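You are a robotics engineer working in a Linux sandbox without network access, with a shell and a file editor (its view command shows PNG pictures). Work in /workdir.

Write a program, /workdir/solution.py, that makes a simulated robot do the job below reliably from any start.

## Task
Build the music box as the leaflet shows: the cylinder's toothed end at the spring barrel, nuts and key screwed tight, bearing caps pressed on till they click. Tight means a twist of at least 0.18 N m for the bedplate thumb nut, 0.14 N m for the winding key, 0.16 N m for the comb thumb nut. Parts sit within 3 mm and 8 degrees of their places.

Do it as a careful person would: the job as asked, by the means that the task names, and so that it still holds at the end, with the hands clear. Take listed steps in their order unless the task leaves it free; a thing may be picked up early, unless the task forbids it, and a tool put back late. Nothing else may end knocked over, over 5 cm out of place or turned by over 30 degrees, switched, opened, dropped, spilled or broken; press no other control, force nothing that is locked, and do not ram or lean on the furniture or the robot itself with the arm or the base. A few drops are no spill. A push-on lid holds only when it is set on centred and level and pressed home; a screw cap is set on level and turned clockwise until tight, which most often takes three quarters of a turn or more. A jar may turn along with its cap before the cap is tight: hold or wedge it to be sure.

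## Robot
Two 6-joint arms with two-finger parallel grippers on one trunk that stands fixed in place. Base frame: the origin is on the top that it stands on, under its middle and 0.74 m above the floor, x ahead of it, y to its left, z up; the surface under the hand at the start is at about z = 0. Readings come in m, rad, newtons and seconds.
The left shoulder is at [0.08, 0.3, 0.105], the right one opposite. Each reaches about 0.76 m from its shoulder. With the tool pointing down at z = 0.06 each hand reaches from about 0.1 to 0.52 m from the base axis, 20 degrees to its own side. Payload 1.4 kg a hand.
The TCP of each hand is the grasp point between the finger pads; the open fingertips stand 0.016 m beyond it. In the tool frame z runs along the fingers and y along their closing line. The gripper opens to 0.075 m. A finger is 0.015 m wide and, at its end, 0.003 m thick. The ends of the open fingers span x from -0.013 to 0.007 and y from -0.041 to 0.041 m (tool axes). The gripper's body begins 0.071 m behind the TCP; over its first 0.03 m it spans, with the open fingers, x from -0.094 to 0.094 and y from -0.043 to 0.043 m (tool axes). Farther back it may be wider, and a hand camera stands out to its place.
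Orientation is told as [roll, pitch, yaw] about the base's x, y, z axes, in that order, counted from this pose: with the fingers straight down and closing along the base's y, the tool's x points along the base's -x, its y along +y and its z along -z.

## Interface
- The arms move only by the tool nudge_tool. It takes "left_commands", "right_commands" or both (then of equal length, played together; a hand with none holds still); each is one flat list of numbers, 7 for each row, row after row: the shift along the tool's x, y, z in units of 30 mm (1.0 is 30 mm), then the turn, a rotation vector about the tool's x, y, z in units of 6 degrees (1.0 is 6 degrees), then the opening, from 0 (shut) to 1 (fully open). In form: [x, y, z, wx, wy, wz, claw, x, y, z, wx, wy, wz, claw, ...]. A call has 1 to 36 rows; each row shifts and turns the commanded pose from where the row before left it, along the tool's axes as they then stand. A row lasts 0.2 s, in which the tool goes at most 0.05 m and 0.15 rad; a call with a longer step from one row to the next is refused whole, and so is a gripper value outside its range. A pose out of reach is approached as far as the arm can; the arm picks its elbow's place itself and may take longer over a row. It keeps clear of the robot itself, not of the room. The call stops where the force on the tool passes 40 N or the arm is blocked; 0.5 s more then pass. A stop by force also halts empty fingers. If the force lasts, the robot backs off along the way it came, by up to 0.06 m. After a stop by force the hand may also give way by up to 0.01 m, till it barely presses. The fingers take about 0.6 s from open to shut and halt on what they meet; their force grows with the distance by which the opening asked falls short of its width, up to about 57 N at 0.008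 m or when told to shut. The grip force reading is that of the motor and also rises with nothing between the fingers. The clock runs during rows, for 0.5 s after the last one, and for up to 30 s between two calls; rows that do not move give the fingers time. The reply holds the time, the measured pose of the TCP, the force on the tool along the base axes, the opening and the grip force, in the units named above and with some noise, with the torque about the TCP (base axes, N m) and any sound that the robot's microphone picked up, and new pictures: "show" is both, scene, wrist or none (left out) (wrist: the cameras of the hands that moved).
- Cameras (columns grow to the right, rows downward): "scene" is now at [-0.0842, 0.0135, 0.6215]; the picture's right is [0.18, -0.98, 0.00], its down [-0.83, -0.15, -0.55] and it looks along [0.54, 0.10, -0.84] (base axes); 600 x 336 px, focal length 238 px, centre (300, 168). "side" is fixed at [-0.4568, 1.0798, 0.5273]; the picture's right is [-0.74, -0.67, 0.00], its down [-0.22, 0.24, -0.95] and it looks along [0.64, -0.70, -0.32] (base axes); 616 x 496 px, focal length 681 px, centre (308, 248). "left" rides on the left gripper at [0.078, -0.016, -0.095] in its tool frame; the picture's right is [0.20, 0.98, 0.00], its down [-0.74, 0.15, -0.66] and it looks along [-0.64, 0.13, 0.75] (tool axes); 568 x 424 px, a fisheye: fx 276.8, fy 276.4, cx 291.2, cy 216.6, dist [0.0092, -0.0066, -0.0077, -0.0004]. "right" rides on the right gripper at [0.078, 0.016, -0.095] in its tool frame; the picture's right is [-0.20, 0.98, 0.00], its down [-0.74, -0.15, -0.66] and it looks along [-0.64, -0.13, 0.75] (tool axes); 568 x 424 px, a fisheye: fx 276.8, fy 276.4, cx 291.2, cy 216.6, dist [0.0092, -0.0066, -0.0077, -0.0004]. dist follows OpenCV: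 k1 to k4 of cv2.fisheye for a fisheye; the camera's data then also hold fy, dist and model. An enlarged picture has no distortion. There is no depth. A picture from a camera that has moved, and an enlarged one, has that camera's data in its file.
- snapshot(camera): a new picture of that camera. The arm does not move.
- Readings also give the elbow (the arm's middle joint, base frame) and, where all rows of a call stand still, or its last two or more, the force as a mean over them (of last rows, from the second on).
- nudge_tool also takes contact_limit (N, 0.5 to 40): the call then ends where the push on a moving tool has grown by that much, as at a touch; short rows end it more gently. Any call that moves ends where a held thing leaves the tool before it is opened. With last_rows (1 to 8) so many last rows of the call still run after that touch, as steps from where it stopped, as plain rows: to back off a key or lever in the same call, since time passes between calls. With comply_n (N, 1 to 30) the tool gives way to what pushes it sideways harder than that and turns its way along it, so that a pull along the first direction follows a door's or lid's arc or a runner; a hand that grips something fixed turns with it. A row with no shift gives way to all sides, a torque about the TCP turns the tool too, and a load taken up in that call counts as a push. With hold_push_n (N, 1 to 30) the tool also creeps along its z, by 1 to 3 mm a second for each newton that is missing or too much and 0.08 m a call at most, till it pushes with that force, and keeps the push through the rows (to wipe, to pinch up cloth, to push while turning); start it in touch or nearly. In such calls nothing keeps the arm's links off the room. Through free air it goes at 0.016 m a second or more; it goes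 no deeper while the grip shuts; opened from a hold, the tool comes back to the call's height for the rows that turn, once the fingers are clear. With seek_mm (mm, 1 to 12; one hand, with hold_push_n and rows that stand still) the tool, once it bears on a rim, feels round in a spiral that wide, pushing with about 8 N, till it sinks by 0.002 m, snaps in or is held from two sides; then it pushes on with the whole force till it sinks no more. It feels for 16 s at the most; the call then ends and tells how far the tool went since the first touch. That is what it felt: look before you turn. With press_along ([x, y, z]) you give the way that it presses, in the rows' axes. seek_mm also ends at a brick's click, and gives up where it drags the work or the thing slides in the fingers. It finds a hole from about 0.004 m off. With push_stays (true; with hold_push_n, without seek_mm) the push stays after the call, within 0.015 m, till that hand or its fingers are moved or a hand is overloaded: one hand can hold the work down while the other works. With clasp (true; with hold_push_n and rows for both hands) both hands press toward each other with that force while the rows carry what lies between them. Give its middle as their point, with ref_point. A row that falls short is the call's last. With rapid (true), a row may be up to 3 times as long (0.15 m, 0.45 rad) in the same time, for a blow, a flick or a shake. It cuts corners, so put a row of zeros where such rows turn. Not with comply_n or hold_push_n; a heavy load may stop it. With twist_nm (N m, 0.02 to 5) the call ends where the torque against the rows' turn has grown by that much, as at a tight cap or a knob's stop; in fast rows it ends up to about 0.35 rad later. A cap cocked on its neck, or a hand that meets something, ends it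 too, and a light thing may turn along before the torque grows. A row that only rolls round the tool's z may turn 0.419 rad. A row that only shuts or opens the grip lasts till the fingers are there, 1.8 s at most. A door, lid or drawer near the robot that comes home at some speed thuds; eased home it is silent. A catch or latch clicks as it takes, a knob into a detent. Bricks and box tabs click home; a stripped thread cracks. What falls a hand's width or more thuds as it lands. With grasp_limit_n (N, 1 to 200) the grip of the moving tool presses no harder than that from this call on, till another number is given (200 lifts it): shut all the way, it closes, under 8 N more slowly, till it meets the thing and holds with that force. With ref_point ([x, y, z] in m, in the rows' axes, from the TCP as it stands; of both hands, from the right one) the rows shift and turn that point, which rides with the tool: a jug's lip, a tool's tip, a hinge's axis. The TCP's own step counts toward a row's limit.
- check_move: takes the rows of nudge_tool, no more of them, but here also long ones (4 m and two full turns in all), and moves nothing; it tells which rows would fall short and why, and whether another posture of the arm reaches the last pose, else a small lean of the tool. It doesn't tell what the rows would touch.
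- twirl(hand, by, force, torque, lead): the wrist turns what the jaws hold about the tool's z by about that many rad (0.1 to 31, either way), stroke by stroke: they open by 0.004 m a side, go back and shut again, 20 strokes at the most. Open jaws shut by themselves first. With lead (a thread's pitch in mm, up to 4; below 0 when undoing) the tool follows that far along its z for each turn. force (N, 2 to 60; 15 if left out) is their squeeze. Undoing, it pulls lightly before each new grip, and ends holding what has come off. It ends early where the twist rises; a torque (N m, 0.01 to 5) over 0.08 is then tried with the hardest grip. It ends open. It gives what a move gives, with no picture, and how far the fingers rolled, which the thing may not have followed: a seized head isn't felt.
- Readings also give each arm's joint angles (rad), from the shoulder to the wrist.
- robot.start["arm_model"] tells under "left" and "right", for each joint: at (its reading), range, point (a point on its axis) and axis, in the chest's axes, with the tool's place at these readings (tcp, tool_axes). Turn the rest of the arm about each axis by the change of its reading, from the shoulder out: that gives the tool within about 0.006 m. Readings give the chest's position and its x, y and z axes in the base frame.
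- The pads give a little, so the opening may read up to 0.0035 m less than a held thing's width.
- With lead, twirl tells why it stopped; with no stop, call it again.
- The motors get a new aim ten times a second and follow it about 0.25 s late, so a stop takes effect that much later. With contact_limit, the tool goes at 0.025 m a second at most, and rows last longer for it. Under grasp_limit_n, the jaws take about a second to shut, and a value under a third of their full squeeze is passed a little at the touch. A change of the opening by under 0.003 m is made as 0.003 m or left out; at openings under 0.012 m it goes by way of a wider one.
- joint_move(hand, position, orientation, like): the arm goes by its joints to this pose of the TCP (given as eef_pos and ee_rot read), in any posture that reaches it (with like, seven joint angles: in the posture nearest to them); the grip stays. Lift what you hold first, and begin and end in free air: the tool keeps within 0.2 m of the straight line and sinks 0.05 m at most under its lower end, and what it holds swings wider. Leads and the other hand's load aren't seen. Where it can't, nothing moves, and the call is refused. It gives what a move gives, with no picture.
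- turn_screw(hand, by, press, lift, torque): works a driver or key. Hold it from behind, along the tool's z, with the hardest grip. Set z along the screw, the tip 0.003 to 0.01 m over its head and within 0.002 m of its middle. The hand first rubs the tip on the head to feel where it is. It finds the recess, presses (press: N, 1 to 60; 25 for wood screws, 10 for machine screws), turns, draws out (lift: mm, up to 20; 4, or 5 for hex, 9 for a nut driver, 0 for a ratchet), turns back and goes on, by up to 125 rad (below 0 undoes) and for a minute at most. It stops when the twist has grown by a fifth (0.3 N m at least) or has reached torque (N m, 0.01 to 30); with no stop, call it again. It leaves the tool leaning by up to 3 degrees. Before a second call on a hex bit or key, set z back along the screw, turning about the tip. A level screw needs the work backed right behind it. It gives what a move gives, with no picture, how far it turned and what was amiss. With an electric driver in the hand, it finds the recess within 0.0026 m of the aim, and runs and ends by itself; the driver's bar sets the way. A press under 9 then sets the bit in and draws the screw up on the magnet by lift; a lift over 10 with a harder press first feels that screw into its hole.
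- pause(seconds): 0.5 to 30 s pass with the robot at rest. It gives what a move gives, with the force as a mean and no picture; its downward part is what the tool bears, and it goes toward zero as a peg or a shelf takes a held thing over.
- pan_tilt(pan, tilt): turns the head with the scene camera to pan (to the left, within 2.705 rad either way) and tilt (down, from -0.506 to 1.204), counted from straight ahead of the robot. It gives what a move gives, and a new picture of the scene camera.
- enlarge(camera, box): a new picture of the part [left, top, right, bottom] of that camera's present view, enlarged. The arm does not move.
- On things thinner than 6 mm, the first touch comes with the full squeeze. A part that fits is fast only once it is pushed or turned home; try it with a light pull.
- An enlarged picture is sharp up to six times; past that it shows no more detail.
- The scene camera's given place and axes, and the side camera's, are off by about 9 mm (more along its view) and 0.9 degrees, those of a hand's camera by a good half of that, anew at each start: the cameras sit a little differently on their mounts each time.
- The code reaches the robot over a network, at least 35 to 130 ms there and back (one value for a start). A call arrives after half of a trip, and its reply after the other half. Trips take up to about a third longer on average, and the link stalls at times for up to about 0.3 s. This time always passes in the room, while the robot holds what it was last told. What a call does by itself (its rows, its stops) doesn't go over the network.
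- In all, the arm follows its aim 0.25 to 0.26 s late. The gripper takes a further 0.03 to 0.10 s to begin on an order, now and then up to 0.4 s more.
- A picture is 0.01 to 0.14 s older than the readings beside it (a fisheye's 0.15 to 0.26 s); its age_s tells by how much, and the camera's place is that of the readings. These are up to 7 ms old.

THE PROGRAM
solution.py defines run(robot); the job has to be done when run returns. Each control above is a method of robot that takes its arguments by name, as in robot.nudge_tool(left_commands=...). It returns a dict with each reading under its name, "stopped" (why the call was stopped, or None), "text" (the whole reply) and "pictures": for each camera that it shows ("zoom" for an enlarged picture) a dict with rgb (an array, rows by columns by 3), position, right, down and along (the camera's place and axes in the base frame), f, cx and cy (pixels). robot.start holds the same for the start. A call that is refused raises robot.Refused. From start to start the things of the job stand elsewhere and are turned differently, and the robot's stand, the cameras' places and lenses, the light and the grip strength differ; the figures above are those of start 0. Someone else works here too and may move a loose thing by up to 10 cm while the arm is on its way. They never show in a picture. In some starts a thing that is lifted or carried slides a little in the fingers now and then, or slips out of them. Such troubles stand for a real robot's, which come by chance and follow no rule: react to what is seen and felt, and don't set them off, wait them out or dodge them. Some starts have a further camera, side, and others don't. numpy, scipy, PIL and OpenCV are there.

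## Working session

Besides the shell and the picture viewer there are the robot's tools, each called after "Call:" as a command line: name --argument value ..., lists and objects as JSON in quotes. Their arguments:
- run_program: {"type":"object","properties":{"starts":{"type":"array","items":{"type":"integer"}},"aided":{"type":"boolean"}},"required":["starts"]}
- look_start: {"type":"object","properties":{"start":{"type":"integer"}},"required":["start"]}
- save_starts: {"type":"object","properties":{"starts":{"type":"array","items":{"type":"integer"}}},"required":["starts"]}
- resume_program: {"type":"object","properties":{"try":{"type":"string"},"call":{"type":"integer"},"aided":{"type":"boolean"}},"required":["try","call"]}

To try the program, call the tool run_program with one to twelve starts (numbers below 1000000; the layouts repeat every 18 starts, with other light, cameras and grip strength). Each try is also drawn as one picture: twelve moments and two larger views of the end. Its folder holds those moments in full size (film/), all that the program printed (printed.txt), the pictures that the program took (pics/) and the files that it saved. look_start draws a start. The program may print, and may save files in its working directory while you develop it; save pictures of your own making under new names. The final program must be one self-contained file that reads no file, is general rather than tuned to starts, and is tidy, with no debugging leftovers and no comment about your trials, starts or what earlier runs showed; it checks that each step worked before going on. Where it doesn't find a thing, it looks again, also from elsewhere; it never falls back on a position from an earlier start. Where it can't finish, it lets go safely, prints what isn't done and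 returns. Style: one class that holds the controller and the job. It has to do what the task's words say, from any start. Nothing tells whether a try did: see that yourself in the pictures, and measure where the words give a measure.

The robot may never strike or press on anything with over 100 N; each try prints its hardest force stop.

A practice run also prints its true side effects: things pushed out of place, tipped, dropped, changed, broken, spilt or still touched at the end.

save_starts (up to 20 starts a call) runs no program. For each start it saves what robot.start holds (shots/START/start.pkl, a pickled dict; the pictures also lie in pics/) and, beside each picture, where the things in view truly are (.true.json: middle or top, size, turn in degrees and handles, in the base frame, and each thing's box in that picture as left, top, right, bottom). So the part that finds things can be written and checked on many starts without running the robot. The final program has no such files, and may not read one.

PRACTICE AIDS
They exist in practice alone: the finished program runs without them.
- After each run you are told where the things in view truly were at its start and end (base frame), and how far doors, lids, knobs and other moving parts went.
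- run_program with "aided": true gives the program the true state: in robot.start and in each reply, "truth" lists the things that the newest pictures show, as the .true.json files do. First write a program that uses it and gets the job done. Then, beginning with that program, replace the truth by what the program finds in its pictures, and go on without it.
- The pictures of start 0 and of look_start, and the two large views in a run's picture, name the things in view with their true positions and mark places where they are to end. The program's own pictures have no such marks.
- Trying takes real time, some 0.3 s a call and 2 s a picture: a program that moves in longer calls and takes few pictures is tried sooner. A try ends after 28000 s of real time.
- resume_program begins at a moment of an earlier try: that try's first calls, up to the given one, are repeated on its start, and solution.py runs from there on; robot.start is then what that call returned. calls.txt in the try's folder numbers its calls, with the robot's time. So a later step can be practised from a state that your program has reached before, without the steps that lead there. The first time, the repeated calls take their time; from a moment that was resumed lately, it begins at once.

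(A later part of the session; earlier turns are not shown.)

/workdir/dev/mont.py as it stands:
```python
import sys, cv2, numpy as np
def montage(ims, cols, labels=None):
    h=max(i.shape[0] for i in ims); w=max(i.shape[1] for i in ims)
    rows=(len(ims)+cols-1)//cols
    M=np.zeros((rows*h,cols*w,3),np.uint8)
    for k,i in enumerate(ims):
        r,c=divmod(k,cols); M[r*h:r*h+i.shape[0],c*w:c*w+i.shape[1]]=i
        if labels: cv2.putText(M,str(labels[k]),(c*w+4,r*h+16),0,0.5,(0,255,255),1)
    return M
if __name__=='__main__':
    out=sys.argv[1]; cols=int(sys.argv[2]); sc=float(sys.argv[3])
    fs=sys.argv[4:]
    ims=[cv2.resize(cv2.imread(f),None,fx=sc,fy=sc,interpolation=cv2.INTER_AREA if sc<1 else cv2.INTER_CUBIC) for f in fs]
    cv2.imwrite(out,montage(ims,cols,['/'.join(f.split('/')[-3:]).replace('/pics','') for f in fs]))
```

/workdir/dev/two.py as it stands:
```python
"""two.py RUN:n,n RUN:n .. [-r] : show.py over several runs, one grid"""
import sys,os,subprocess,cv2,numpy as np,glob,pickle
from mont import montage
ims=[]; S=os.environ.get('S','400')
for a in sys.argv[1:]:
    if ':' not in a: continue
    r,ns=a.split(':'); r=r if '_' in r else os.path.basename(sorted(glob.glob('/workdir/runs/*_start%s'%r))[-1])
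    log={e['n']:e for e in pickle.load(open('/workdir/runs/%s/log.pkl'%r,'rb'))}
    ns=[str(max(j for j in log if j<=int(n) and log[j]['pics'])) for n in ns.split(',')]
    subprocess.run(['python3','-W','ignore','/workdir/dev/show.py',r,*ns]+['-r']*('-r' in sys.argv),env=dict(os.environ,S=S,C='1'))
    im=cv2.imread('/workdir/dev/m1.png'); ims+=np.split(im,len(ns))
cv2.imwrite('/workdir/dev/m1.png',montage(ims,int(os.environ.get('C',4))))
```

Call:
run_program --starts '[1801,1819,1800,1804,1806,1812,1814,1816,1802,1803,1809,1817]'

```text
start 1801: the program ran to its end; ended at 1566 s after 934 calls; force stops 0; side effects: none; picture: runs/049_start1801/film.png
truly, at the start (base frame, m): bedplate middle [0.47, 0.185, 0.026], turned -90.0 degrees; spring barrel middle [0.357, 0.214, 0.012], turned -37.0 degrees; pinned cylinder middle [0.602, -0.415, 0.018], turned 150.0 degrees; steel comb middle [0.379, -0.365, 0.006], turned -16.0 degrees; governor middle [0.4, -0.509, 0.024], turned 58.0 degrees; governor fan middle [0.399, -0.435, 0.007], turned -154.0 degrees; large bell middle [0.237, 0.03, 0.013], turned -16.0 degrees; middle bell middle [0.244, -0.421, 0.013], turned 1.0 degrees; small bell middle [0.255, -0.164, 0.013], turned -24.0 degrees; bedplate thumb nut middle [0.306, 0.08, 0.009], turned 108.0 degrees; bedplate thumb nut middle [0.269, 0.126, 0.009], turned 83.0 degrees; winding key middle [0.078, -0.01, 0.007], turned 98.0 degrees; bearing cap middle [0.2, 0.145, 0.008], turned 24.0 degrees; bearing cap middle [0.372, 0.316, 0.008], turned 85.0 degrees; comb thumb nut middle [0.455, -0.431, 0.009], turned 52.0 degrees; comb thumb nut middle [0.536, -0.512, 0.009], turned 25.0 degrees
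truly, at the end (base frame, m): bedplate middle [0.374, -0.12, 0.055], turned -90.0 degrees; spring barrel middle [0.4, -0.019, 0.046], turned 144.0 degrees; pinned cylinder middle [0.387, -0.12, 0.058], turned -90.0 degrees; steel comb middle [0.347, -0.121, 0.063], turned -90.0 degrees; governor middle [0.4, -0.221, 0.058], turned 90.0 degrees; governor fan middle [0.4, -0.221, 0.071], turned 90.0 degrees; large bell middle [0.462, -0.059, 0.088], turned 88.0 degrees; middle bell middle [0.461, -0.12, 0.088], turned 105.0 degrees; small bell middle [0.462, -0.176, 0.088], turned -4.0 degrees; bedplate thumb nut middle [0.338, -0.02, 0.043], turned -91.0 degrees; bedplate thumb nut middle [0.338, -0.22, 0.043], turned 27.0 degrees; winding key middle [0.401, -0.019, 0.073], turned 59.0 degrees; bearing cap middle [0.387, -0.054, 0.076], turned 91.0 degrees; bearing cap middle [0.387, -0.186, 0.076], turned -89.0 degrees; comb thumb nut middle [0.337, -0.083, 0.078], turned 69.0 degrees; comb thumb nut middle [0.337, -0.157, 0.078], turned 122.0 degrees
The music box is built.

start 1819: the program ran to its end; ended at 1563 s after 985 calls; force stops 0; side effects: none; picture: runs/049_start1819/film.png
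truly, at the start (base frame, m): bedplate middle [0.47, 0.185, 0.026], turned -90.0 degrees; spring barrel middle [0.357, 0.214, 0.012], turned -37.0 degrees; pinned cylinder middle [0.602, -0.415, 0.018], turned 150.0 degrees; steel comb middle [0.379, -0.365, 0.006], turned -16.0 degrees; governor middle [0.4, -0.509, 0.024], turned 58.0 degrees; governor fan middle [0.399, -0.435, 0.007], turned -154.0 degrees; large bell middle [0.237, 0.03, 0.013], turned -16.0 degrees; middle bell middle [0.244, -0.421, 0.013], turned 1.0 degrees; small bell middle [0.255, -0.164, 0.013], turned -24.0 degrees; bedplate thumb nut middle [0.306, 0.08, 0.009], turned 108.0 degrees; bedplate thumb nut middle [0.269, 0.126, 0.009], turned 83.0 degrees; winding key middle [0.078, -0.01, 0.007], turned 98.0 degrees; bearing cap middle [0.2, 0.145, 0.008], turned 24.0 degrees; bearing cap middle [0.372, 0.316, 0.008], turned 85.0 degrees; comb thumb nut middle [0.455, -0.431, 0.009], turned 52.0 degrees; comb thumb nut middle [0.536, -0.512, 0.009], turned 25.0 degrees
truly, at the end (base frame, m): bedplate middle [0.374, -0.12, 0.055], turned -90.0 degrees; spring barrel middle [0.401, -0.019, 0.046], turned 143.0 degrees; pinned cylinder middle [0.387, -0.12, 0.058], turned -90.0 degrees; steel comb middle [0.347, -0.121, 0.063], turned -90.0 degrees; governor middle [0.401, -0.221, 0.058], turned 90.0 degrees; governor fan middle [0.4, -0.221, 0.071], turned 90.0 degrees; large bell middle [0.462, -0.058, 0.088], turned 88.0 degrees; middle bell middle [0.463, -0.12, 0.088], turned 101.0 degrees; small bell middle [0.463, -0.176, 0.088], turned -97.0 degrees; bedplate thumb nut middle [0.338, -0.02, 0.043], turned 82.0 degrees; bedplate thumb nut middle [0.338, -0.22, 0.043], turned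 -142.0 degrees; winding key middle [0.401, -0.019, 0.073], turned 77.0 degrees; bearing cap middle [0.387, -0.054, 0.076], turned 91.0 degrees; bearing cap middle [0.387, -0.186, 0.076], turned -90.0 degrees; comb thumb nut middle [0.337, -0.083, 0.078], turned 73.0 degrees; comb thumb nut middle [0.337, -0.157, 0.078], turned 137.0 degrees
The music box is built.

start 1800: the program ran to its end; ended at 1705 s after 1158 calls; force stops 0; side effects: none; picture: runs/049_start1800/film.png
truly, at the start (base frame, m): bedplate middle [0.457, 0.401, 0.026], turned -86.0 degrees; spring barrel middle [0.342, 0.457, 0.012], turned 11.0 degrees; pinned cylinder middle [0.459, -0.19, 0.018], turned -93.0 degrees; steel comb middle [0.356, -0.125, 0.006], turned 7.0 degrees; governor middle [0.434, -0.375, 0.024], turned -89.0 degrees; governor fan middle [0.361, -0.313, 0.007], turned 63.0 degrees; large bell middle [0.594, -0.176, 0.013], turned 179.0 degrees; middle bell middle [0.17, 0.104, 0.013], turned -142.0 degrees; small bell middle [0.293, -0.356, 0.013], turned -140.0 degrees; bedplate thumb nut middle [0.327, 0.279, 0.009], turned 177.0 degrees; bedplate thumb nut middle [0.256, 0.279, 0.009], turned -54.0 degrees; winding key middle [0.229, 0.213, 0.007], turned -20.0 degrees; bearing cap middle [0.244, 0.418, 0.008], turned -125.0 degrees; bearing cap middle [0.123, 0.358, 0.008], turned 119.0 degrees; comb thumb nut middle [0.262, -0.179, 0.009], turned -93.0 degrees; comb thumb nut middle [0.355, -0.227, 0.009], turned -150.0 degrees
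truly, at the end (base frame, m): bedplate middle [0.375, 0.08, 0.055], turned -90.0 degrees; spring barrel middle [0.403, 0.18, 0.046], turned -26.0 degrees; pinned cylinder middle [0.388, 0.079, 0.058], turned -91.0 degrees; steel comb middle [0.349, 0.081, 0.063], turned -90.0 degrees; governor middle [0.401, -0.021, 0.058], turned 0.0 degrees; governor fan middle [0.401, -0.021, 0.071], turned 0.0 degrees; large bell middle [0.463, 0.142, 0.088], turned -145.0 degrees; middle bell middle [0.462, 0.079, 0.088], turned -173.0 degrees; small bell middle [0.462, 0.024, 0.088], turned -65.0 degrees; bedplate thumb nut middle [0.338, 0.18, 0.043], turned 136.0 degrees; bedplate thumb nut middle [0.338, -0.02, 0.043], turned 178.0 degrees; winding key middle [0.403, 0.18, 0.073], turned -91.0 degrees; bearing cap middle [0.389, 0.146, 0.076], turned -92.0 degrees; bearing cap middle [0.388, 0.014, 0.076], turned -92.0 degrees; comb thumb nut middle [0.339, 0.117, 0.078], turned -47.0 degrees; comb thumb nut middle [0.338, 0.043, 0.078], turned -125.0 degrees
The music box is built.

start 1804: the program ran to its end; ended at 1658 s after 1145 calls; force stops 0; side effects: none; picture: runs/049_start1804/film.png
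truly, at the start (base frame, m): bedplate middle [0.467, 0.581, 0.026], turned -93.0 degrees; spring barrel middle [0.34, 0.71, 0.012], turned 172.0 degrees; pinned cylinder middle [0.627, 0.029, 0.018], turned 6.0 degrees; steel comb middle [0.532, -0.145, 0.006], turned 158.0 degrees; governor middle [0.319, -0.239, 0.024], turned 167.0 degrees; governor fan middle [0.202, -0.037, 0.007], turned 0.0 degrees; large bell middle [0.333, -0.073, 0.013], turned -72.0 degrees; middle bell middle [0.208, 0.141, 0.013], turned -28.0 degrees; small bell middle [0.25, -0.08, 0.013], turned 10.0 degrees; bedplate thumb nut middle [0.321, 0.531, 0.009], turned -115.0 degrees; bedplate thumb nut middle [0.261, 0.541, 0.009], turned 6.0 degrees; winding key middle [0.174, 0.393, 0.007], turned 48.0 degrees; bearing cap middle [0.253, 0.591, 0.008], turned -111.0 degrees; bearing cap middle [0.233, 0.649, 0.008], turned -39.0 degrees; comb thumb nut middle [0.374, 0.066, 0.009], turned -120.0 degrees; comb thumb nut middle [0.446, -0.224, 0.009], turned 46.0 degrees
truly, at the end (base frame, m): bedplate middle [0.376, 0.281, 0.055], turned -90.0 degrees; spring barrel middle [0.403, 0.381, 0.046], turned 105.0 degrees; pinned cylinder middle [0.389, 0.281, 0.058], turned -90.0 degrees; steel comb middle [0.349, 0.28, 0.063], turned -90.0 degrees; governor middle [0.403, 0.18, 0.058], turned 0.0 degrees; governor fan middle [0.403, 0.18, 0.071], turned 91.0 degrees; large bell middle [0.462, 0.342, 0.088], turned -20.0 degrees; middle bell middle [0.463, 0.28, 0.088], turned -28.0 degrees; small bell middle [0.462, 0.224, 0.088], turned 55.0 degrees; bedplate thumb nut middle [0.338, 0.38, 0.043], turned 179.0 degrees; bedplate thumb nut middle [0.339, 0.18, 0.043], turned -89.0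 degrees; winding key middle [0.403, 0.382, 0.073], turned 63.0 degrees; bearing cap middle [0.389, 0.215, 0.076], turned -91.0 degrees; bearing cap middle [0.389, 0.347, 0.076], turned -90.0 degrees; comb thumb nut middle [0.339, 0.318, 0.078], turned -89.0 degrees; comb thumb nut middle [0.339, 0.244, 0.078], turned -47.0 degrees
The music box is built.

start 1806: the program ran to its end; ended at 1543 s after 1051 calls; force stops 0; side effects: none; picture: runs/049_start1806/film.png
truly, at the start (base frame, m): bedplate middle [0.47, 0.535, 0.026], turned -90.0 degrees; spring barrel middle [0.317, 0.634, 0.012], turned -50.0 degrees; pinned cylinder middle [0.608, -0.061, 0.018], turned -69.0 degrees; steel comb middle [0.424, -0.004, 0.006], turned -18.0 degrees; governor middle [0.316, -0.022, 0.024], turned 91.0 degrees; governor fan middle [0.192, -0.092, 0.007], turned 59.0 degrees; large bell middle [0.219, 0.241, 0.013], turned -134.0 degrees; middle bell middle [0.173, 0.004, 0.013], turned -90.0 degrees; small bell middle [0.303, -0.07, 0.013], turned 169.0 degrees; bedplate thumb nut middle [0.253, 0.321, 0.009], turned -105.0 degrees; bedplate thumb nut middle [0.368, 0.497, 0.009], turned -71.0 degrees; winding key middle [0.231, 0.393, 0.007], turned -141.0 degrees; bearing cap middle [0.195, 0.53, 0.008], turned -150.0 degrees; bearing cap middle [0.269, 0.704, 0.008], turned -111.0 degrees; comb thumb nut middle [0.392, -0.127, 0.009], turned 7.0 degrees; comb thumb nut middle [0.506, -0.164, 0.009], turned -114.0 degrees
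truly, at the end (base frame, m): bedplate middle [0.375, 0.23, 0.055], turned -90.0 degrees; spring barrel middle [0.402, 0.331, 0.046], turned 100.0 degrees; pinned cylinder middle [0.388, 0.232, 0.058], turned -90.0 degrees; steel comb middle [0.348, 0.231, 0.063], turned -90.0 degrees; governor middle [0.401, 0.13, 0.058], turned 0.0 degrees; governor fan middle [0.401, 0.13, 0.071], turned 45.0 degrees; large bell middle [0.461, 0.292, 0.088], turned -162.0 degrees; middle bell middle [0.461, 0.23, 0.088], turned -38.0 degrees; small bell middle [0.461, 0.174, 0.088], turned -160.0 degrees; bedplate thumb nut middle [0.337, 0.33, 0.043], turned -94.0 degrees; bedplate thumb nut middle [0.337, 0.13, 0.043], turned 6.0 degrees; winding key middle [0.402, 0.331, 0.073], turned -75.0 degrees; bearing cap middle [0.388, 0.296, 0.076], turned 89.0 degrees; bearing cap middle [0.388, 0.164, 0.076], turned 90.0 degrees; comb thumb nut middle [0.338, 0.267, 0.078], turned -40.0 degrees; comb thumb nut middle [0.338, 0.193, 0.078], turned 123.0 degrees
The music box is built.

start 1812: the program ran to its end; ended at 1640 s after 1063 calls; force stops 1, the hardest at 40 N; side effects: none; picture: runs/049_start1812/film.png
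truly, at the start (base frame, m): bedplate middle [0.47, 0.585, 0.026], turned -90.0 degrees; spring barrel middle [0.306, 0.667, 0.012], turned -122.0 degrees; pinned cylinder middle [0.474, 0.009, 0.018], turned -97.0 degrees; steel comb middle [0.218, 0.134, 0.006], turned 92.0 degrees; governor middle [0.501, -0.152, 0.024], turned 85.0 degrees; governor fan middle [0.286, 0.01, 0.007], turned 177.0 degrees; large bell middle [0.392, 0.068, 0.013], turned -88.0 degrees; middle bell middle [0.167, -0.061, 0.013], turned -71.0 degrees; small bell middle [0.297, -0.055, 0.013], turned -171.0 degrees; bedplate thumb nut middle [0.366, 0.488, 0.009], turned 178.0 degrees; bedplate thumb nut middle [0.348, 0.543, 0.009], turned 144.0 degrees; winding key middle [0.193, 0.442, 0.007], turned -39.0 degrees; bearing cap middle [0.294, 0.538, 0.008], turned 37.0 degrees; bearing cap middle [0.205, 0.596, 0.008], turned -52.0 degrees; comb thumb nut middle [0.357, -0.155, 0.009], turned -10.0 degrees; comb thumb nut middle [0.394, -0.248, 0.009], turned -168.0 degrees
truly, at the end (base frame, m): bedplate middle [0.373, 0.281, 0.055], turned -90.0 degrees; spring barrel middle [0.4, 0.381, 0.046], turned 26.0 degrees; pinned cylinder middle [0.387, 0.282, 0.058], turned -89.0 degrees; steel comb middle [0.346, 0.281, 0.063], turned -90.0 degrees; governor middle [0.401, 0.179, 0.058], turned -180.0 degrees; governor fan middle [0.4, 0.179, 0.071], turned -89.0 degrees; large bell middle [0.461, 0.342, 0.088], turned -56.0 degrees; middle bell middle [0.461, 0.28, 0.088], turned -3.0 degrees; small bell middle [0.461, 0.224, 0.088], turned 99.0 degrees; bedplate thumb nut middle [0.336, 0.379, 0.043], turned 144.0 degrees; bedplate thumb nut middle [0.337, 0.179, 0.043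], turned 66.0 degrees; winding key middle [0.4, 0.382, 0.073], turned 63.0 degrees; bearing cap middle [0.386, 0.347, 0.076], turned -90.0 degrees; bearing cap middle [0.387, 0.215, 0.076], turned -90.0 degrees; comb thumb nut middle [0.336, 0.317, 0.078], turned 175.0 degrees; comb thumb nut middle [0.337, 0.243, 0.078], turned -129.0 degrees
The music box is built.

start 1814: the program ran to its end; ended at 1510 s after 920 calls; force stops 0; side effects: none; picture: runs/049_start1814/film.png
truly, at the start (base frame, m): bedplate middle [0.57, 0.426, 0.026], turned -151.0 degrees; spring barrel middle [0.341, 0.424, 0.012], turned -116.0 degrees; pinned cylinder middle [0.484, -0.186, 0.018], turned 84.0 degrees; steel comb middle [0.175, -0.086, 0.006], turned -111.0 degrees; governor middle [0.264, -0.157, 0.024], turned -104.0 degrees; governor fan middle [0.456, -0.296, 0.007], turned -53.0 degrees; large bell middle [0.373, -0.423, 0.013], turned 84.0 degrees; middle bell middle [0.418, -0.237, 0.013], turned 97.0 degrees; small bell middle [0.51, -0.298, 0.013], turned 178.0 degrees; bedplate thumb nut middle [0.252, 0.246, 0.009], turned -4.0 degrees; bedplate thumb nut middle [0.487, 0.279, 0.009], turned -99.0 degrees; winding key middle [0.158, 0.288, 0.007], turned 160.0 degrees; bearing cap middle [0.231, 0.471, 0.008], turned 158.0 degrees; bearing cap middle [0.273, 0.487, 0.008], turned 177.0 degrees; comb thumb nut middle [0.545, -0.229, 0.009], turned -116.0 degrees; comb thumb nut middle [0.295, -0.279, 0.009], turned -50.0 degrees
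truly, at the end (base frame, m): bedplate middle [0.374, 0.079, 0.055], turned -90.0 degrees; spring barrel middle [0.401, 0.18, 0.046], turned -146.0 degrees; pinned cylinder middle [0.386, 0.08, 0.058], turned -90.0 degrees; steel comb middle [0.347, 0.08, 0.063], turned -90.0 degrees; governor middle [0.4, -0.022, 0.058], turned 0.0 degrees; governor fan middle [0.4, -0.022, 0.071], turned -75.0 degrees; large bell middle [0.462, 0.142, 0.088], turned -169.0 degrees; middle bell middle [0.461, 0.081, 0.088], turned 134.0 degrees; small bell middle [0.461, 0.025, 0.088], turned -138.0 degrees; bedplate thumb nut middle [0.337, 0.18, 0.043], turned 4.0 degrees; bedplate thumb nut middle [0.338, -0.02, 0.043], turned -2.0 degrees; winding key middle [0.4, 0.18, 0.073], turned 89.0 degrees; bearing cap middle [0.387, 0.013, 0.076], turned 88.0 degrees; bearing cap middle [0.386, 0.145, 0.076], turned 90.0 degrees; comb thumb nut middle [0.337, 0.042, 0.078], turned -86.0 degrees; comb thumb nut middle [0.337, 0.116, 0.078], turned -27.0 degrees
The music box is built.

start 1816: the program ran to its end; ended at 1710 s after 1173 calls; force stops 0; side effects: none; picture: runs/049_start1816/film.png
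truly, at the start (base frame, m): bedplate middle [0.37, 0.535, 0.026], turned -90.0 degrees; spring barrel middle [0.23, 0.582, 0.012], turned -142.0 degrees; pinned cylinder middle [0.384, -0.006, 0.018], turned -74.0 degrees; steel comb middle [0.247, -0.003, 0.006], turned 172.0 degrees; governor middle [0.16, -0.235, 0.024], turned 57.0 degrees; governor fan middle [0.295, -0.247, 0.007], turned -54.0 degrees; large bell middle [0.097, 0.068, 0.013], turned -30.0 degrees; middle bell middle [0.429, -0.171, 0.013], turned 140.0 degrees; small bell middle [0.12, -0.082, 0.013], turned -48.0 degrees; bedplate thumb nut middle [0.262, 0.441, 0.009], turned 2.0 degrees; bedplate thumb nut middle [0.163, 0.458, 0.009], turned -96.0 degrees; winding key middle [0.132, 0.372, 0.007], turned -8.0 degrees; bearing cap middle [0.027, 0.456, 0.008], turned -63.0 degrees; bearing cap middle [0.228, 0.701, 0.008], turned -103.0 degrees; comb thumb nut middle [0.341, -0.173, 0.009], turned 57.0 degrees; comb thumb nut middle [0.315, -0.116, 0.009], turned 87.0 degrees
truly, at the end (base frame, m): bedplate middle [0.276, 0.23, 0.055], turned -90.0 degrees; spring barrel middle [0.302, 0.331, 0.046], turned -60.0 degrees; pinned cylinder middle [0.288, 0.23, 0.058], turned -90.0 degrees; steel comb middle [0.249, 0.231, 0.063], turned -90.0 degrees; governor middle [0.302, 0.128, 0.058], turned 90.0 degrees; governor fan middle [0.303, 0.129, 0.071], turned 0.0 degrees; large bell middle [0.362, 0.292, 0.088], turned 22.0 degrees; middle bell middle [0.363, 0.23, 0.088], turned -172.0 degrees; small bell middle [0.362, 0.175, 0.088], turned 11.0 degrees; bedplate thumb nut middle [0.239, 0.331, 0.043], turned -77.0 degrees; bedplate thumb nut middle [0.238, 0.131, 0.043], turned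 -158.0 degrees; winding key middle [0.303, 0.331, 0.073], turned 74.0 degrees; bearing cap middle [0.288, 0.164, 0.076], turned -91.0 degrees; bearing cap middle [0.289, 0.296, 0.076], turned 91.0 degrees; comb thumb nut middle [0.238, 0.193, 0.078], turned -53.0 degrees; comb thumb nut middle [0.239, 0.267, 0.078], turned 140.0 degrees
The music box is built.

start 1802: the program ran to its end; ended at 1526 s after 1099 calls; force stops 0; side effects: none; picture: runs/049_start1802/film.png
truly, at the start (base frame, m): bedplate middle [0.466, 0.588, 0.026], turned -89.0 degrees; spring barrel middle [0.36, 0.69, 0.012], turned 152.0 degrees; pinned cylinder middle [0.538, -0.002, 0.018], turned -99.0 degrees; steel comb middle [0.231, 0.108, 0.006], turned 84.0 degrees; governor middle [0.42, -0.018, 0.024], turned -27.0 degrees; governor fan middle [0.274, -0.048, 0.007], turned 111.0 degrees; large bell middle [0.436, -0.137, 0.013], turned 30.0 degrees; middle bell middle [0.125, -0.037, 0.013], turned 169.0 degrees; small bell middle [0.629, -0.151, 0.013], turned -136.0 degrees; bedplate thumb nut middle [0.26, 0.46, 0.009], turned 62.0 degrees; bedplate thumb nut middle [0.32, 0.464, 0.009], turned -122.0 degrees; winding key middle [0.233, 0.554, 0.007], turned 4.0 degrees; bearing cap middle [0.314, 0.528, 0.008], turned -3.0 degrees; bearing cap middle [0.229, 0.716, 0.008], turned 23.0 degrees; comb thumb nut middle [0.476, 0.085, 0.009], turned 112.0 degrees; comb thumb nut middle [0.346, -0.231, 0.009], turned 65.0 degrees
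truly, at the end (base frame, m): bedplate middle [0.375, 0.281, 0.055], turned -89.0 degrees; spring barrel middle [0.4, 0.382, 0.046], turned -20.0 degrees; pinned cylinder middle [0.388, 0.28, 0.058], turned -89.0 degrees; steel comb middle [0.348, 0.282, 0.063], turned -89.0 degrees; governor middle [0.402, 0.181, 0.058], turned -89.0 degrees; governor fan middle [0.403, 0.18, 0.071], turned -179.0 degrees; large bell middle [0.462, 0.342, 0.088], turned 86.0 degrees; middle bell middle [0.462, 0.28, 0.088], turned -94.0 degrees; small bell middle [0.463, 0.224, 0.088], turned -80.0 degrees; bedplate thumb nut middle [0.338, 0.18, 0.043], turned -18.0 degrees; bedplate thumb nut middle [0.338, 0.38, 0.043], turned -143.0 degrees; winding key middle [0.401, 0.382, 0.073], turned 118.0 degrees; bearing cap middle [0.387, 0.347, 0.076], turned -90.0 degrees; bearing cap middle [0.389, 0.215, 0.076], turned -90.0 degrees; comb thumb nut middle [0.338, 0.318, 0.078], turned 130.0 degrees; comb thumb nut middle [0.338, 0.244, 0.078], turned -72.0 degrees
The music box is built.

start 1803: the program ran to its end; ended at 1634 s after 1064 calls; force stops 0; side effects: none; picture: runs/049_start1803/film.png
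truly, at the start (base frame, m): bedplate middle [0.478, 0.664, 0.026], turned 85.0 degrees; spring barrel middle [0.34, 0.728, 0.012], turned 69.0 degrees; pinned cylinder middle [0.491, -0.028, 0.018], turned -92.0 degrees; steel comb middle [0.418, 0.039, 0.006], turned 101.0 degrees; governor middle [0.354, 0.057, 0.024], turned -127.0 degrees; governor fan middle [0.394, -0.17, 0.007], turned -153.0 degrees; large bell middle [0.172, 0.257, 0.013], turned 174.0 degrees; middle bell middle [0.661, -0.065, 0.013], turned 33.0 degrees; small bell middle [0.226, 0.035, 0.013], turned -111.0 degrees; bedplate thumb nut middle [0.309, 0.554, 0.009], turned 13.0 degrees; bedplate thumb nut middle [0.292, 0.492, 0.009], turned 7.0 degrees; winding key middle [0.229, 0.52, 0.007], turned -142.0 degrees; bearing cap middle [0.196, 0.446, 0.008], turned -113.0 degrees; bearing cap middle [0.252, 0.632, 0.008], turned -126.0 degrees; comb thumb nut middle [0.297, -0.048, 0.009], turned -22.0 degrees; comb thumb nut middle [0.495, -0.156, 0.009], turned 173.0 degrees
truly, at the end (base frame, m): bedplate middle [0.375, 0.279, 0.055], turned -90.0 degrees; spring barrel middle [0.402, 0.379, 0.046], turned -124.0 degrees; pinned cylinder middle [0.388, 0.279, 0.058], turned -90.0 degrees; steel comb middle [0.348, 0.28, 0.063], turned -90.0 degrees; governor middle [0.401, 0.178, 0.058], turned 90.0 degrees; governor fan middle [0.401, 0.178, 0.071], turned -89.0 degrees; large bell middle [0.462, 0.342, 0.088], turned 17.0 degrees; middle bell middle [0.462, 0.28, 0.088], turned 92.0 degrees; small bell middle [0.463, 0.224, 0.088], turned -82.0 degrees; bedplate thumb nut middle [0.338, 0.18, 0.043], turned 89.0 degrees; bedplate thumb nut middle [0.338, 0.38, 0.043],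 turned -29.0 degrees; winding key middle [0.402, 0.38, 0.073], turned -121.0 degrees; bearing cap middle [0.388, 0.213, 0.076], turned -90.0 degrees; bearing cap middle [0.388, 0.345, 0.076], turned 90.0 degrees; comb thumb nut middle [0.338, 0.316, 0.078], turned -177.0 degrees; comb thumb nut middle [0.338, 0.242, 0.078], turned -128.0 degrees
The music box is built.

start 1809: the program ran to its end; ended at 1529 s after 935 calls; force stops 0; side effects: none; picture: runs/049_start1809/film.png
truly, at the start (base frame, m): bedplate middle [0.453, 0.291, 0.026], turned -87.0 degrees; spring barrel middle [0.331, 0.438, 0.012], turned 23.0 degrees; pinned cylinder middle [0.625, -0.335, 0.018], turned -161.0 degrees; steel comb middle [0.421, -0.263, 0.006], turned -76.0 degrees; governor middle [0.45, -0.42, 0.024], turned 179.0 degrees; governor fan middle [0.301, -0.241, 0.007], turned -153.0 degrees; large bell middle [0.517, -0.507, 0.013], turned 15.0 degrees; middle bell middle [0.237, -0.005, 0.013], turned 45.0 degrees; small bell middle [0.499, -0.288, 0.013], turned 23.0 degrees; bedplate thumb nut middle [0.332, 0.162, 0.009], turned -97.0 degrees; bedplate thumb nut middle [0.287, 0.294, 0.009], turned 112.0 degrees; winding key middle [0.156, 0.171, 0.007], turned 24.0 degrees; bearing cap middle [0.218, 0.184, 0.008], turned -119.0 degrees; bearing cap middle [0.232, 0.253, 0.008], turned 107.0 degrees; comb thumb nut middle [0.522, -0.368, 0.009], turned 66.0 degrees; comb thumb nut middle [0.319, -0.436, 0.009], turned 150.0 degrees
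truly, at the end (base frame, m): bedplate middle [0.374, -0.019, 0.055], turned -90.0 degrees; spring barrel middle [0.401, 0.082, 0.046], turned -22.0 degrees; pinned cylinder middle [0.388, -0.019, 0.058], turned -90.0 degrees; steel comb middle [0.347, -0.018, 0.063], turned -90.0 degrees; governor middle [0.401, -0.119, 0.058], turned 0.0 degrees; governor fan middle [0.4, -0.12, 0.071], turned 105.0 degrees; large bell middle [0.463, 0.042, 0.088], turned 90.0 degrees; middle bell middle [0.463, -0.02, 0.088], turned 11.0 degrees; small bell middle [0.462, -0.076, 0.088], turned 48.0 degrees; bedplate thumb nut middle [0.338, 0.08, 0.043], turned -112.0 degrees; bedplate thumb nut middle [0.338, -0.12, 0.043], turned -22.0 degrees; winding key middle [0.401, 0.082, 0.073], turned -106.0 degrees; bearing cap middle [0.387, 0.047, 0.076], turned -90.0 degrees; bearing cap middle [0.388, -0.085, 0.076], turned 88.0 degrees; comb thumb nut middle [0.337, -0.056, 0.078], turned 95.0 degrees; comb thumb nut middle [0.337, 0.018, 0.078], turned -135.0 degrees
The music box is built.

start 1817: the program ran to its end; ended at 689 s after 455 calls; force stops 0; side effects: none; picture: runs/049_start1817/film.png
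truly, at the start (base frame, m): bedplate middle [0.453, 0.679, 0.026], turned -101.0 degrees; spring barrel middle [0.131, 0.602, 0.012], turned -154.0 degrees; pinned cylinder middle [0.391, 0.026, 0.018], turned -77.0 degrees; steel comb middle [0.085, 0.141, 0.006], turned -45.0 degrees; governor middle [0.219, 0.038, 0.024], turned -22.0 degrees; governor fan middle [0.206, -0.047, 0.007], turned 179.0 degrees; large bell middle [0.119, -0.037, 0.013], turned 146.0 degrees; middle bell middle [0.372, -0.174, 0.013], turned -40.0 degrees; small bell middle [0.296, -0.069, 0.013], turned -24.0 degrees; bedplate thumb nut middle [0.381, 0.472, 0.009], turned 129.0 degrees; bedplate thumb nut middle [0.301, 0.605, 0.009], turned -114.0 degrees; winding key middle [0.098, 0.457, 0.007], turned -157.0 degrees; bearing cap middle [0.262, 0.656, 0.008], turned -173.0 degrees; bearing cap middle [0.102, 0.726, 0.008], turned -151.0 degrees; comb thumb nut middle [0.197, -0.094, 0.009], turned -120.0 degrees; comb thumb nut middle [0.259, -0.165, 0.009], turned 146.0 degrees
truly, at the end (base frame, m): bedplate middle [0.274, 0.28, 0.055], turned -90.0 degrees; spring barrel middle [0.131, 0.602, 0.012], turned -154.0 degrees; pinned cylinder middle [0.287, 0.281, 0.058], turned -90.0 degrees; steel comb middle [0.15, 0.14, 0.006], turned -56.0 degrees; governor middle [0.219, 0.038, 0.024], turned -22.0 degrees; governor fan middle [0.206, -0.047, 0.007], turned 179.0 degrees; large bell middle [0.119, -0.037, 0.013], turned 146.0 degrees; middle bell middle [0.372, -0.174, 0.013], turned -40.0 degrees; small bell middle [0.296, -0.069, 0.013], turned -24.0 degrees; bedplate thumb nut middle [0.238, 0.38, 0.043], turned 53.0 degrees; bedplate thumb nut middle [0.238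, 0.18, 0.043], turned -3.0 degrees; winding key middle [0.098, 0.457, 0.007], turned -157.0 degrees; bearing cap middle [0.287, 0.346, 0.076], turned 89.0 degrees; bearing cap middle [0.287, 0.214, 0.076], turned -92.0 degrees; comb thumb nut middle [0.197, -0.094, 0.009], turned -120.0 degrees; comb thumb nut middle [0.259, -0.165, 0.009], turned 146.0 degrees
Stopped: the comb would not go home
Not done: comb, comb nut, comb nut, governor, barrel, fan, key, large bell, middle bell, small bell
```

```bash
cd /workdir
python3 -W ignore dev/brief.py 049 | cut -c1-260
```

```text
049_start1800 1706s 
    3 cylinder@421 51s: miss:cylinder:0.20@440
    5 cap@487 96s: relay@499
    6 comb@547 79s: reach@594
    7 comb nut@597 214s: catch@629
    8 comb nut@718 208s: 
    12 key@903 223s: relay@917 catch@955
    13 large bell@1045 46s: miss:bedplate:1.00@1061 miss:bedplate:1.00@1064 miss:bedplate:1.00@1067 miss:bedplate:1.00@1076
049_start1801 1566s 
    3 cylinder@264 55s: miss:cylinder:0.27@279
    5 cap@333 93s: relay@347
    8 comb nut@502 165s: miss:comb_nut:0.14@512
    12 key@687 271s: relay@700 relay@719
049_start1802 1526s 
    5 cap@448 67s: catch@478 catch@490
    6 comb@504 66s: relay@516
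    8 comb nut@637 190s: relay@650
    12 key@841 208s: miss:key:0.00@843 found:l0.38,z1.37,up1.@848 FAIL:take@848 miss:key:0.26@852 found:r0.57,z1.3,up1.@857 FAIL:take@857 found:l0.65,z0.69,up-0.@872 relay@885 miss:key:0.27@894 found:l0.53,z1.37,up1.@899 FAIL:take@899
    13 large bell@982 46s: miss:bedplate:0.00@997 miss:bedplate:0.00@1004 miss:bedplate:0.00@1008 miss:bedplate:1.00@1018
    15 small bell@1046 78s: relay@1063
049_start1803 1634s 
    0 bedplate@128 56s: miss:bedplate:0.40@145
    5 cap@401 80s: miss:cap:0.24@403 FAIL:take@406 found:s0.84,z0.72,up1.@454
    8 comb nut@598 205s: miss:comb_nut:0.00@604 found:r0.75,z0.9,up1.@605 FAIL:take@605 relay@621
    11 fan@755 87s: relay@770
    12 key@817 210s: relay@829 catch@870 catch@881
    14 middle bell@985 80s: relay@1004
049_start1804 1658s 
    0 bedplate@135 71s: LEFT@147 found:s0.63,z2.59,up1.@152
    3 cylinder@357 51s: miss:cylinder:0.43@370
    4 cap@390 46s: miss:cap:0.08@404
    6 comb@454 104s: relay@470 catch@502 miss:comb:0.22@505
    8 comb nut@623 214s: relay@636
    9 governor@748 125s: relay@762 LEFT@763 found:s0.51,z1.1,up-0.@771 miss:governor:0.49@784 miss:governor:0.46@784 relay@786 miss:governor:0.45@788 catch@822
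    12 key@901 195s: relay@913 relay@935
    13 large bell@1027 62s: catch@1050
049_start1806 1543s 
    2 bedplate nut@265 176s: reach@358
    3 cylinder@360 100s: relay@377
    4 cap@419 50s: miss:cap:0.00@421 found:l0.86,z0.72,up1.@425 FAIL:take@425 found:l0.84,z0.72,up1.@437
    8 comb nut@622 220s: miss:comb_nut:0.02@628 found:r0.63,z0.9,up1.@635 FAIL:take@635 relay@648
    12 key@828 217s: relay@842 catch@873 catch@892
049_start1809 1529s 
    0 bedplate@51 78s: catch@82
    2 bedplate nut@200 194s: catch@223
    3 cylinder@303 54s: miss:cylinder:0.14@324
    12 key@693 185s: relay@707
    13 large bell@807 74s: catch@838
049_start1812 1640s 
    3 cylinder@341 39s: miss:cylinder:0.57@356
    8 comb nut@570 221s: relay@584
    9 governor@700 86s: relay@714
    10 barrel@747 55s: miss:barrel:0.13@752 found:l0.60,z1.2,up1.@759 FAIL:take@759
    12 key@810 208s: relay@821 STOP@834 FAIL:take@837 relay@851 miss:key:0.32@859 found:l0.60,z1.37,up1.@863 FAIL:take@863
    13 large bell@942 70s: catch@972
049_start1814 1510s 
    0 bedplate@57 97s: relay@75
    3 cylinder@291 78s: miss:cylinder:0.19@314
    12 key@700 164s: relay@716
    13 large bell@802 72s: relay@817 miss:large_bell:0.03@819
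    14 middle bell@851 58s: catch@878
049_start1816 1710s 
    1 bedplate nut@112 233s: 
    8 comb nut@581 201s: 
    9 governor@688 70s: relay@702
    10 barrel@738 49s: miss:barrel:0.08@742 found:l0.73,z1.2,up1.@749 FAIL:take@749
    12 key@805 332s: miss:key:0.29@807 found:r0.44,z1.3,up1.@814 FAIL:take@814 found:l0.64,z0.69,up-0.@931 miss:key:0.14@940 miss:key:0.15@940 miss:key:0.18@940 miss:key:0.12@942 miss:key:0.13@942 miss:key:0.18@942 relay@942 miss:key:0.14@944 ..21
    14 middle bell@1096 48s: miss:bedplate:1.00@1111 miss:bedplate:0.00@1137
049_start1817 689s 
    1 bedplate nut@146 171s: catch@167
    6 comb@426 49s: LEFT@437 FAIL:insert@439 found:l0.81,z0.03,up0.99@454
049_start1819 1563s 
    3 cylinder@269 52s: miss:cylinder:0.36@285
    5 cap@337 83s: relay@351
    8 comb nut@500 222s: LEFT@510 FAIL:insert@512 found:r0.71,z0.95,up0.01@517 relay@531 miss:comb_nut:0.54@540 found:r0.66,z0.8,up0.55@550
    12 key@730 254s: reach@741 relay@746 relay@769
```

```bash
cd /workdir; n=$(grep -n "before 6 comb" runs/049_start1817/trace.txt | head -1 | cut -d: -f1); sed -n "$n,\$p" runs/049_start1817/trace.txt | grep -v "see . \(base\|bedplate\)\|settle\|try " | cut -c1-170 | head -70
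```

```text
[426] CHECKPOINT before 6 comb clock 639.9 real 784
[426] ADVANCE comb clock 640
[426] plan comb#3 [ 8. 14.  1.] 0.0s left lean 0 -> [0.23 0.28 0.06];
[428]   see l comb#3 0.91 n225 s1.2 [-1.6 -0.9 -0.2 -3.1  0.2  2.6]
[430]   see l comb#3 0.84 n223 s0.7 [ 0.1 -0.   0.3 -2.2 -2.4 -2.6]
[436]   see l comb#3 0.85 n159 s0.5 [ 0.3 -0.3  0.1  0.1 -6.4  1.9]
[436] took True 0.0215 [-1.7 -0.6 -5.4]
[437] TEXT stopped in row 7 (left hand): the held thing left the tool; the commanded pose is now the measured one
[439] TRAVEL FAILED left [23.49 28.23 11.1 ]
[439] FAILED [('advance', 2089), ('insert', 1874)]
[439] ADVANCE comb clock 658
[454]   see l comb#3 0.91 n117 s1.0 [-0.  0.  0.  0.  0.  0.]
[454] FOUND left comb#3 0.81 [14.74 13.99  0.03] up [ 0.04 -0.14  0.99]
[454] plan comb#3 [15. 14.  0.] 0.7s
[454] ADVANCE comb clock 660
[454] plan comb#3 [15. 14.  0.] 0.7s
[454] ADVANCE comb clock 660
[454] plan comb#3 [15. 14.  0.] 0.7s
[454] ADVANCE comb clock 660
[454] plan comb#3 [15. 14.  0.] 0.6s
[454] ADVANCE comb clock 660
[454] plan comb#3 [15. 14.  0.] 0.6s
[454] ADVANCE comb clock 660
[454] plan comb#3 [15. 14.  0.] 0.7s
[454] ADVANCE comb clock 660
[454] plan comb#3 [15. 14.  0.] 0.7s
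[454] ADVANCE comb clock 660
[454] plan comb#3 [15. 14.  0.] 0.6s
[454] ADVANCE comb clock 660
[454] plan comb#3 [15. 14.  0.] 0.6s
[454] ADVANCE comb clock 660
[454] plan comb#3 [15. 14.  0.] 0.8s
[454] ADVANCE comb clock 660
[454] plan comb#3 [15. 14.  0.] 0.6s
[454] ADVANCE comb clock 660
[454] plan comb#3 [15. 14.  0.] 0.6s
[454] ADVANCE comb clock 660
[454] plan comb#3 [15. 14.  0.] 0.6s
[454] ADVANCE comb clock 660
[454] plan comb#3 [15. 14.  0.] 0.7s
[454] ADVANCE comb clock 660
[454] plan comb#3 [15. 14.  0.] 0.7s
[454] ADVANCE comb clock 660
[454] plan comb#3 [15. 14.  0.] 1.0s
[454] ADVANCE comb clock 660
[454] plan comb#3 [15. 14.  0.] 1.0s
[454] ADVANCE comb clock 660
[454] plan comb#3 [15. 14.  0.] 0.9s
[454] ADVANCE comb clock 660
[454] plan comb#3 [15. 14.  0.] 0.8s
[455] CHECKPOINT end clock 688.9 real 857
```

```bash
cd /workdir; cat dev/still.py dev/g1.py | head -60; grep -n "^\[44[0-9]\]\|^\[45[0-4]\]" runs/049_start1817/trace.txt | grep -v "plan\|ADVANCE" | cut -c1-150; sed -n '/^def upset/,/^def [a-t]/p' src/40_parts.py
```

```text
"""exec'd helper: Still(run).at(n) -> (eye, view) with the builder frozen as logged at call n"""
exec(open('/workdir/dev/replay.py').read())
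import io
class Unp(pickle.Unpickler): pass
class Still(MusicBoxBuilder):
    def __init__(s,run):
        s.dir=sorted(glob.glob('/workdir/runs/%s*'%run))[0]; s.log={e['n']:e for e in pickle.load(open(s.dir+'/log.pkl','rb'))}
        super().__init__(Record(start=pickle.load(open(s.dir+'/start.pkl','rb'))))
        st=pickle.load(open(max(glob.glob(s.dir+'/state_*.pkl'),key=os.path.getmtime),'rb'))
        s.table_colour,s.table_map,s.leaflet=st['table_colour'],st['table_map'],st['leaflet']
    def pic(s,e,c): p=dict(e['pics'][c]); p['rgb']=cv2.imread(s.dir+'/'+p['file'])[...,::-1].copy(); return make_view(p)
    def at(s,n):
        e=s.e=s.log[n]; c=list(e['pics'])[0]; name=e['kw']['camera'] if c=='zoom' else c
        s.reading=s.log[max(j for j in s.log if j<=n and 'left_eef_pos' in s.log[j])]
        for a in s.arms.values(): a.q=read_joints(s.reading,a.name)
        for t in s.things:
            t.state,t.M=e['things'].get(t.name,('lost',None))
        eye=s.head if name=='scene' else s.arms[name]
        k=max(j for j in s.log if j<=n and name in s.log[j]['pics']); eye.view=s.pic(s.log[k],name)
        return eye,s.pic(e,c)
    def camera(s,eye): return s.e['cam'][eye.name]
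    def mount(s,arm): return s.e['mount'][arm.name]
    def tool(s,arm,q=None): return s.e['tool'][arm.name]
    def place_of(s,t): return t.M
def crop(view,piece,M,size=200):
    px=project(view,apply(M,piece.points)); w=int(np.ptp(px,axis=0).max()*1.5); sc=size/w
    return draw(view,[(piece,M)],sc=sc,crop=size)
exec(open('/workdir/dev/still.py').read())
s=Still('044_start313'); th=s.first('middle bell'); upset(th); ims=[]
for n in (913,962,996,1002,1267,1273,1466,1454):
    eye,v=s.at(n); th.state='lost'; fl=s.floors([th])[0]
    for rest in th.rests:
        f=s.try_spot(eye,v,th,np.array([.517,-.186,.011]),rest,fl); M=s.camera(eye)@f.pose
        print(n,rest[2,2].round(2),'q %.2f share %.2f n %d'%(f.quality,f.share,f.count),(M[:3,3]*1e3).round(),M[:3,2].round(2)); ims.append(crop(v,th.model,f.pose))
cv2.imwrite('/workdir/dev/m1.png',montage(ims,6))
for n in (913,962,996,1002,1267,1273,1466,1454):
    eye,v=s.at(n); th.state='lost'; f=s.try_spot(eye,v,th,np.array([.517,-.186,.011]),th.rests[1],fl)
    g=np.array([[x,y,0] for x in np.arange(-.02,.02,.001) for y in np.arange(-.02,.02,.001) if x*x+y*y<.02**2]); c=pick_colours(s.colours(eye,v),project(v,apply(f.pose,g)))
    print(n,np.percentile(c,[10,50,90],axis=0).T.round(2).tolist())
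361:[441]     try comb#3 [16. 12.  1.] [0. 0. 1.] table q 0.81 share 0.91
362:[454]   see l comb#3 0.91 n117 s1.0 [-0.  0.  0.  0.  0.  0.]
363:[454] FOUND left comb#3 0.81 [14.74 13.99  0.03] up [ 0.04 -0.14  0.99]
def upset(thing, state='lost'):
    """Notes that a thing may have fallen, so that it may lie anywhere and any way up; steel then mirrors other things."""
    thing.state, thing.fallen, thing.tipped = state, True, True
    thing.colour = 'fallen steel' if thing.colour == 'steel' else thing.colour


def folds(thing, rest):
```

```bash
cd /workdir; python3 -W ignore dev/two.py 049_start1817:436,454 049_start1812:833,838 049_start1816:814,931,940,942
```

```text
(no output)
```

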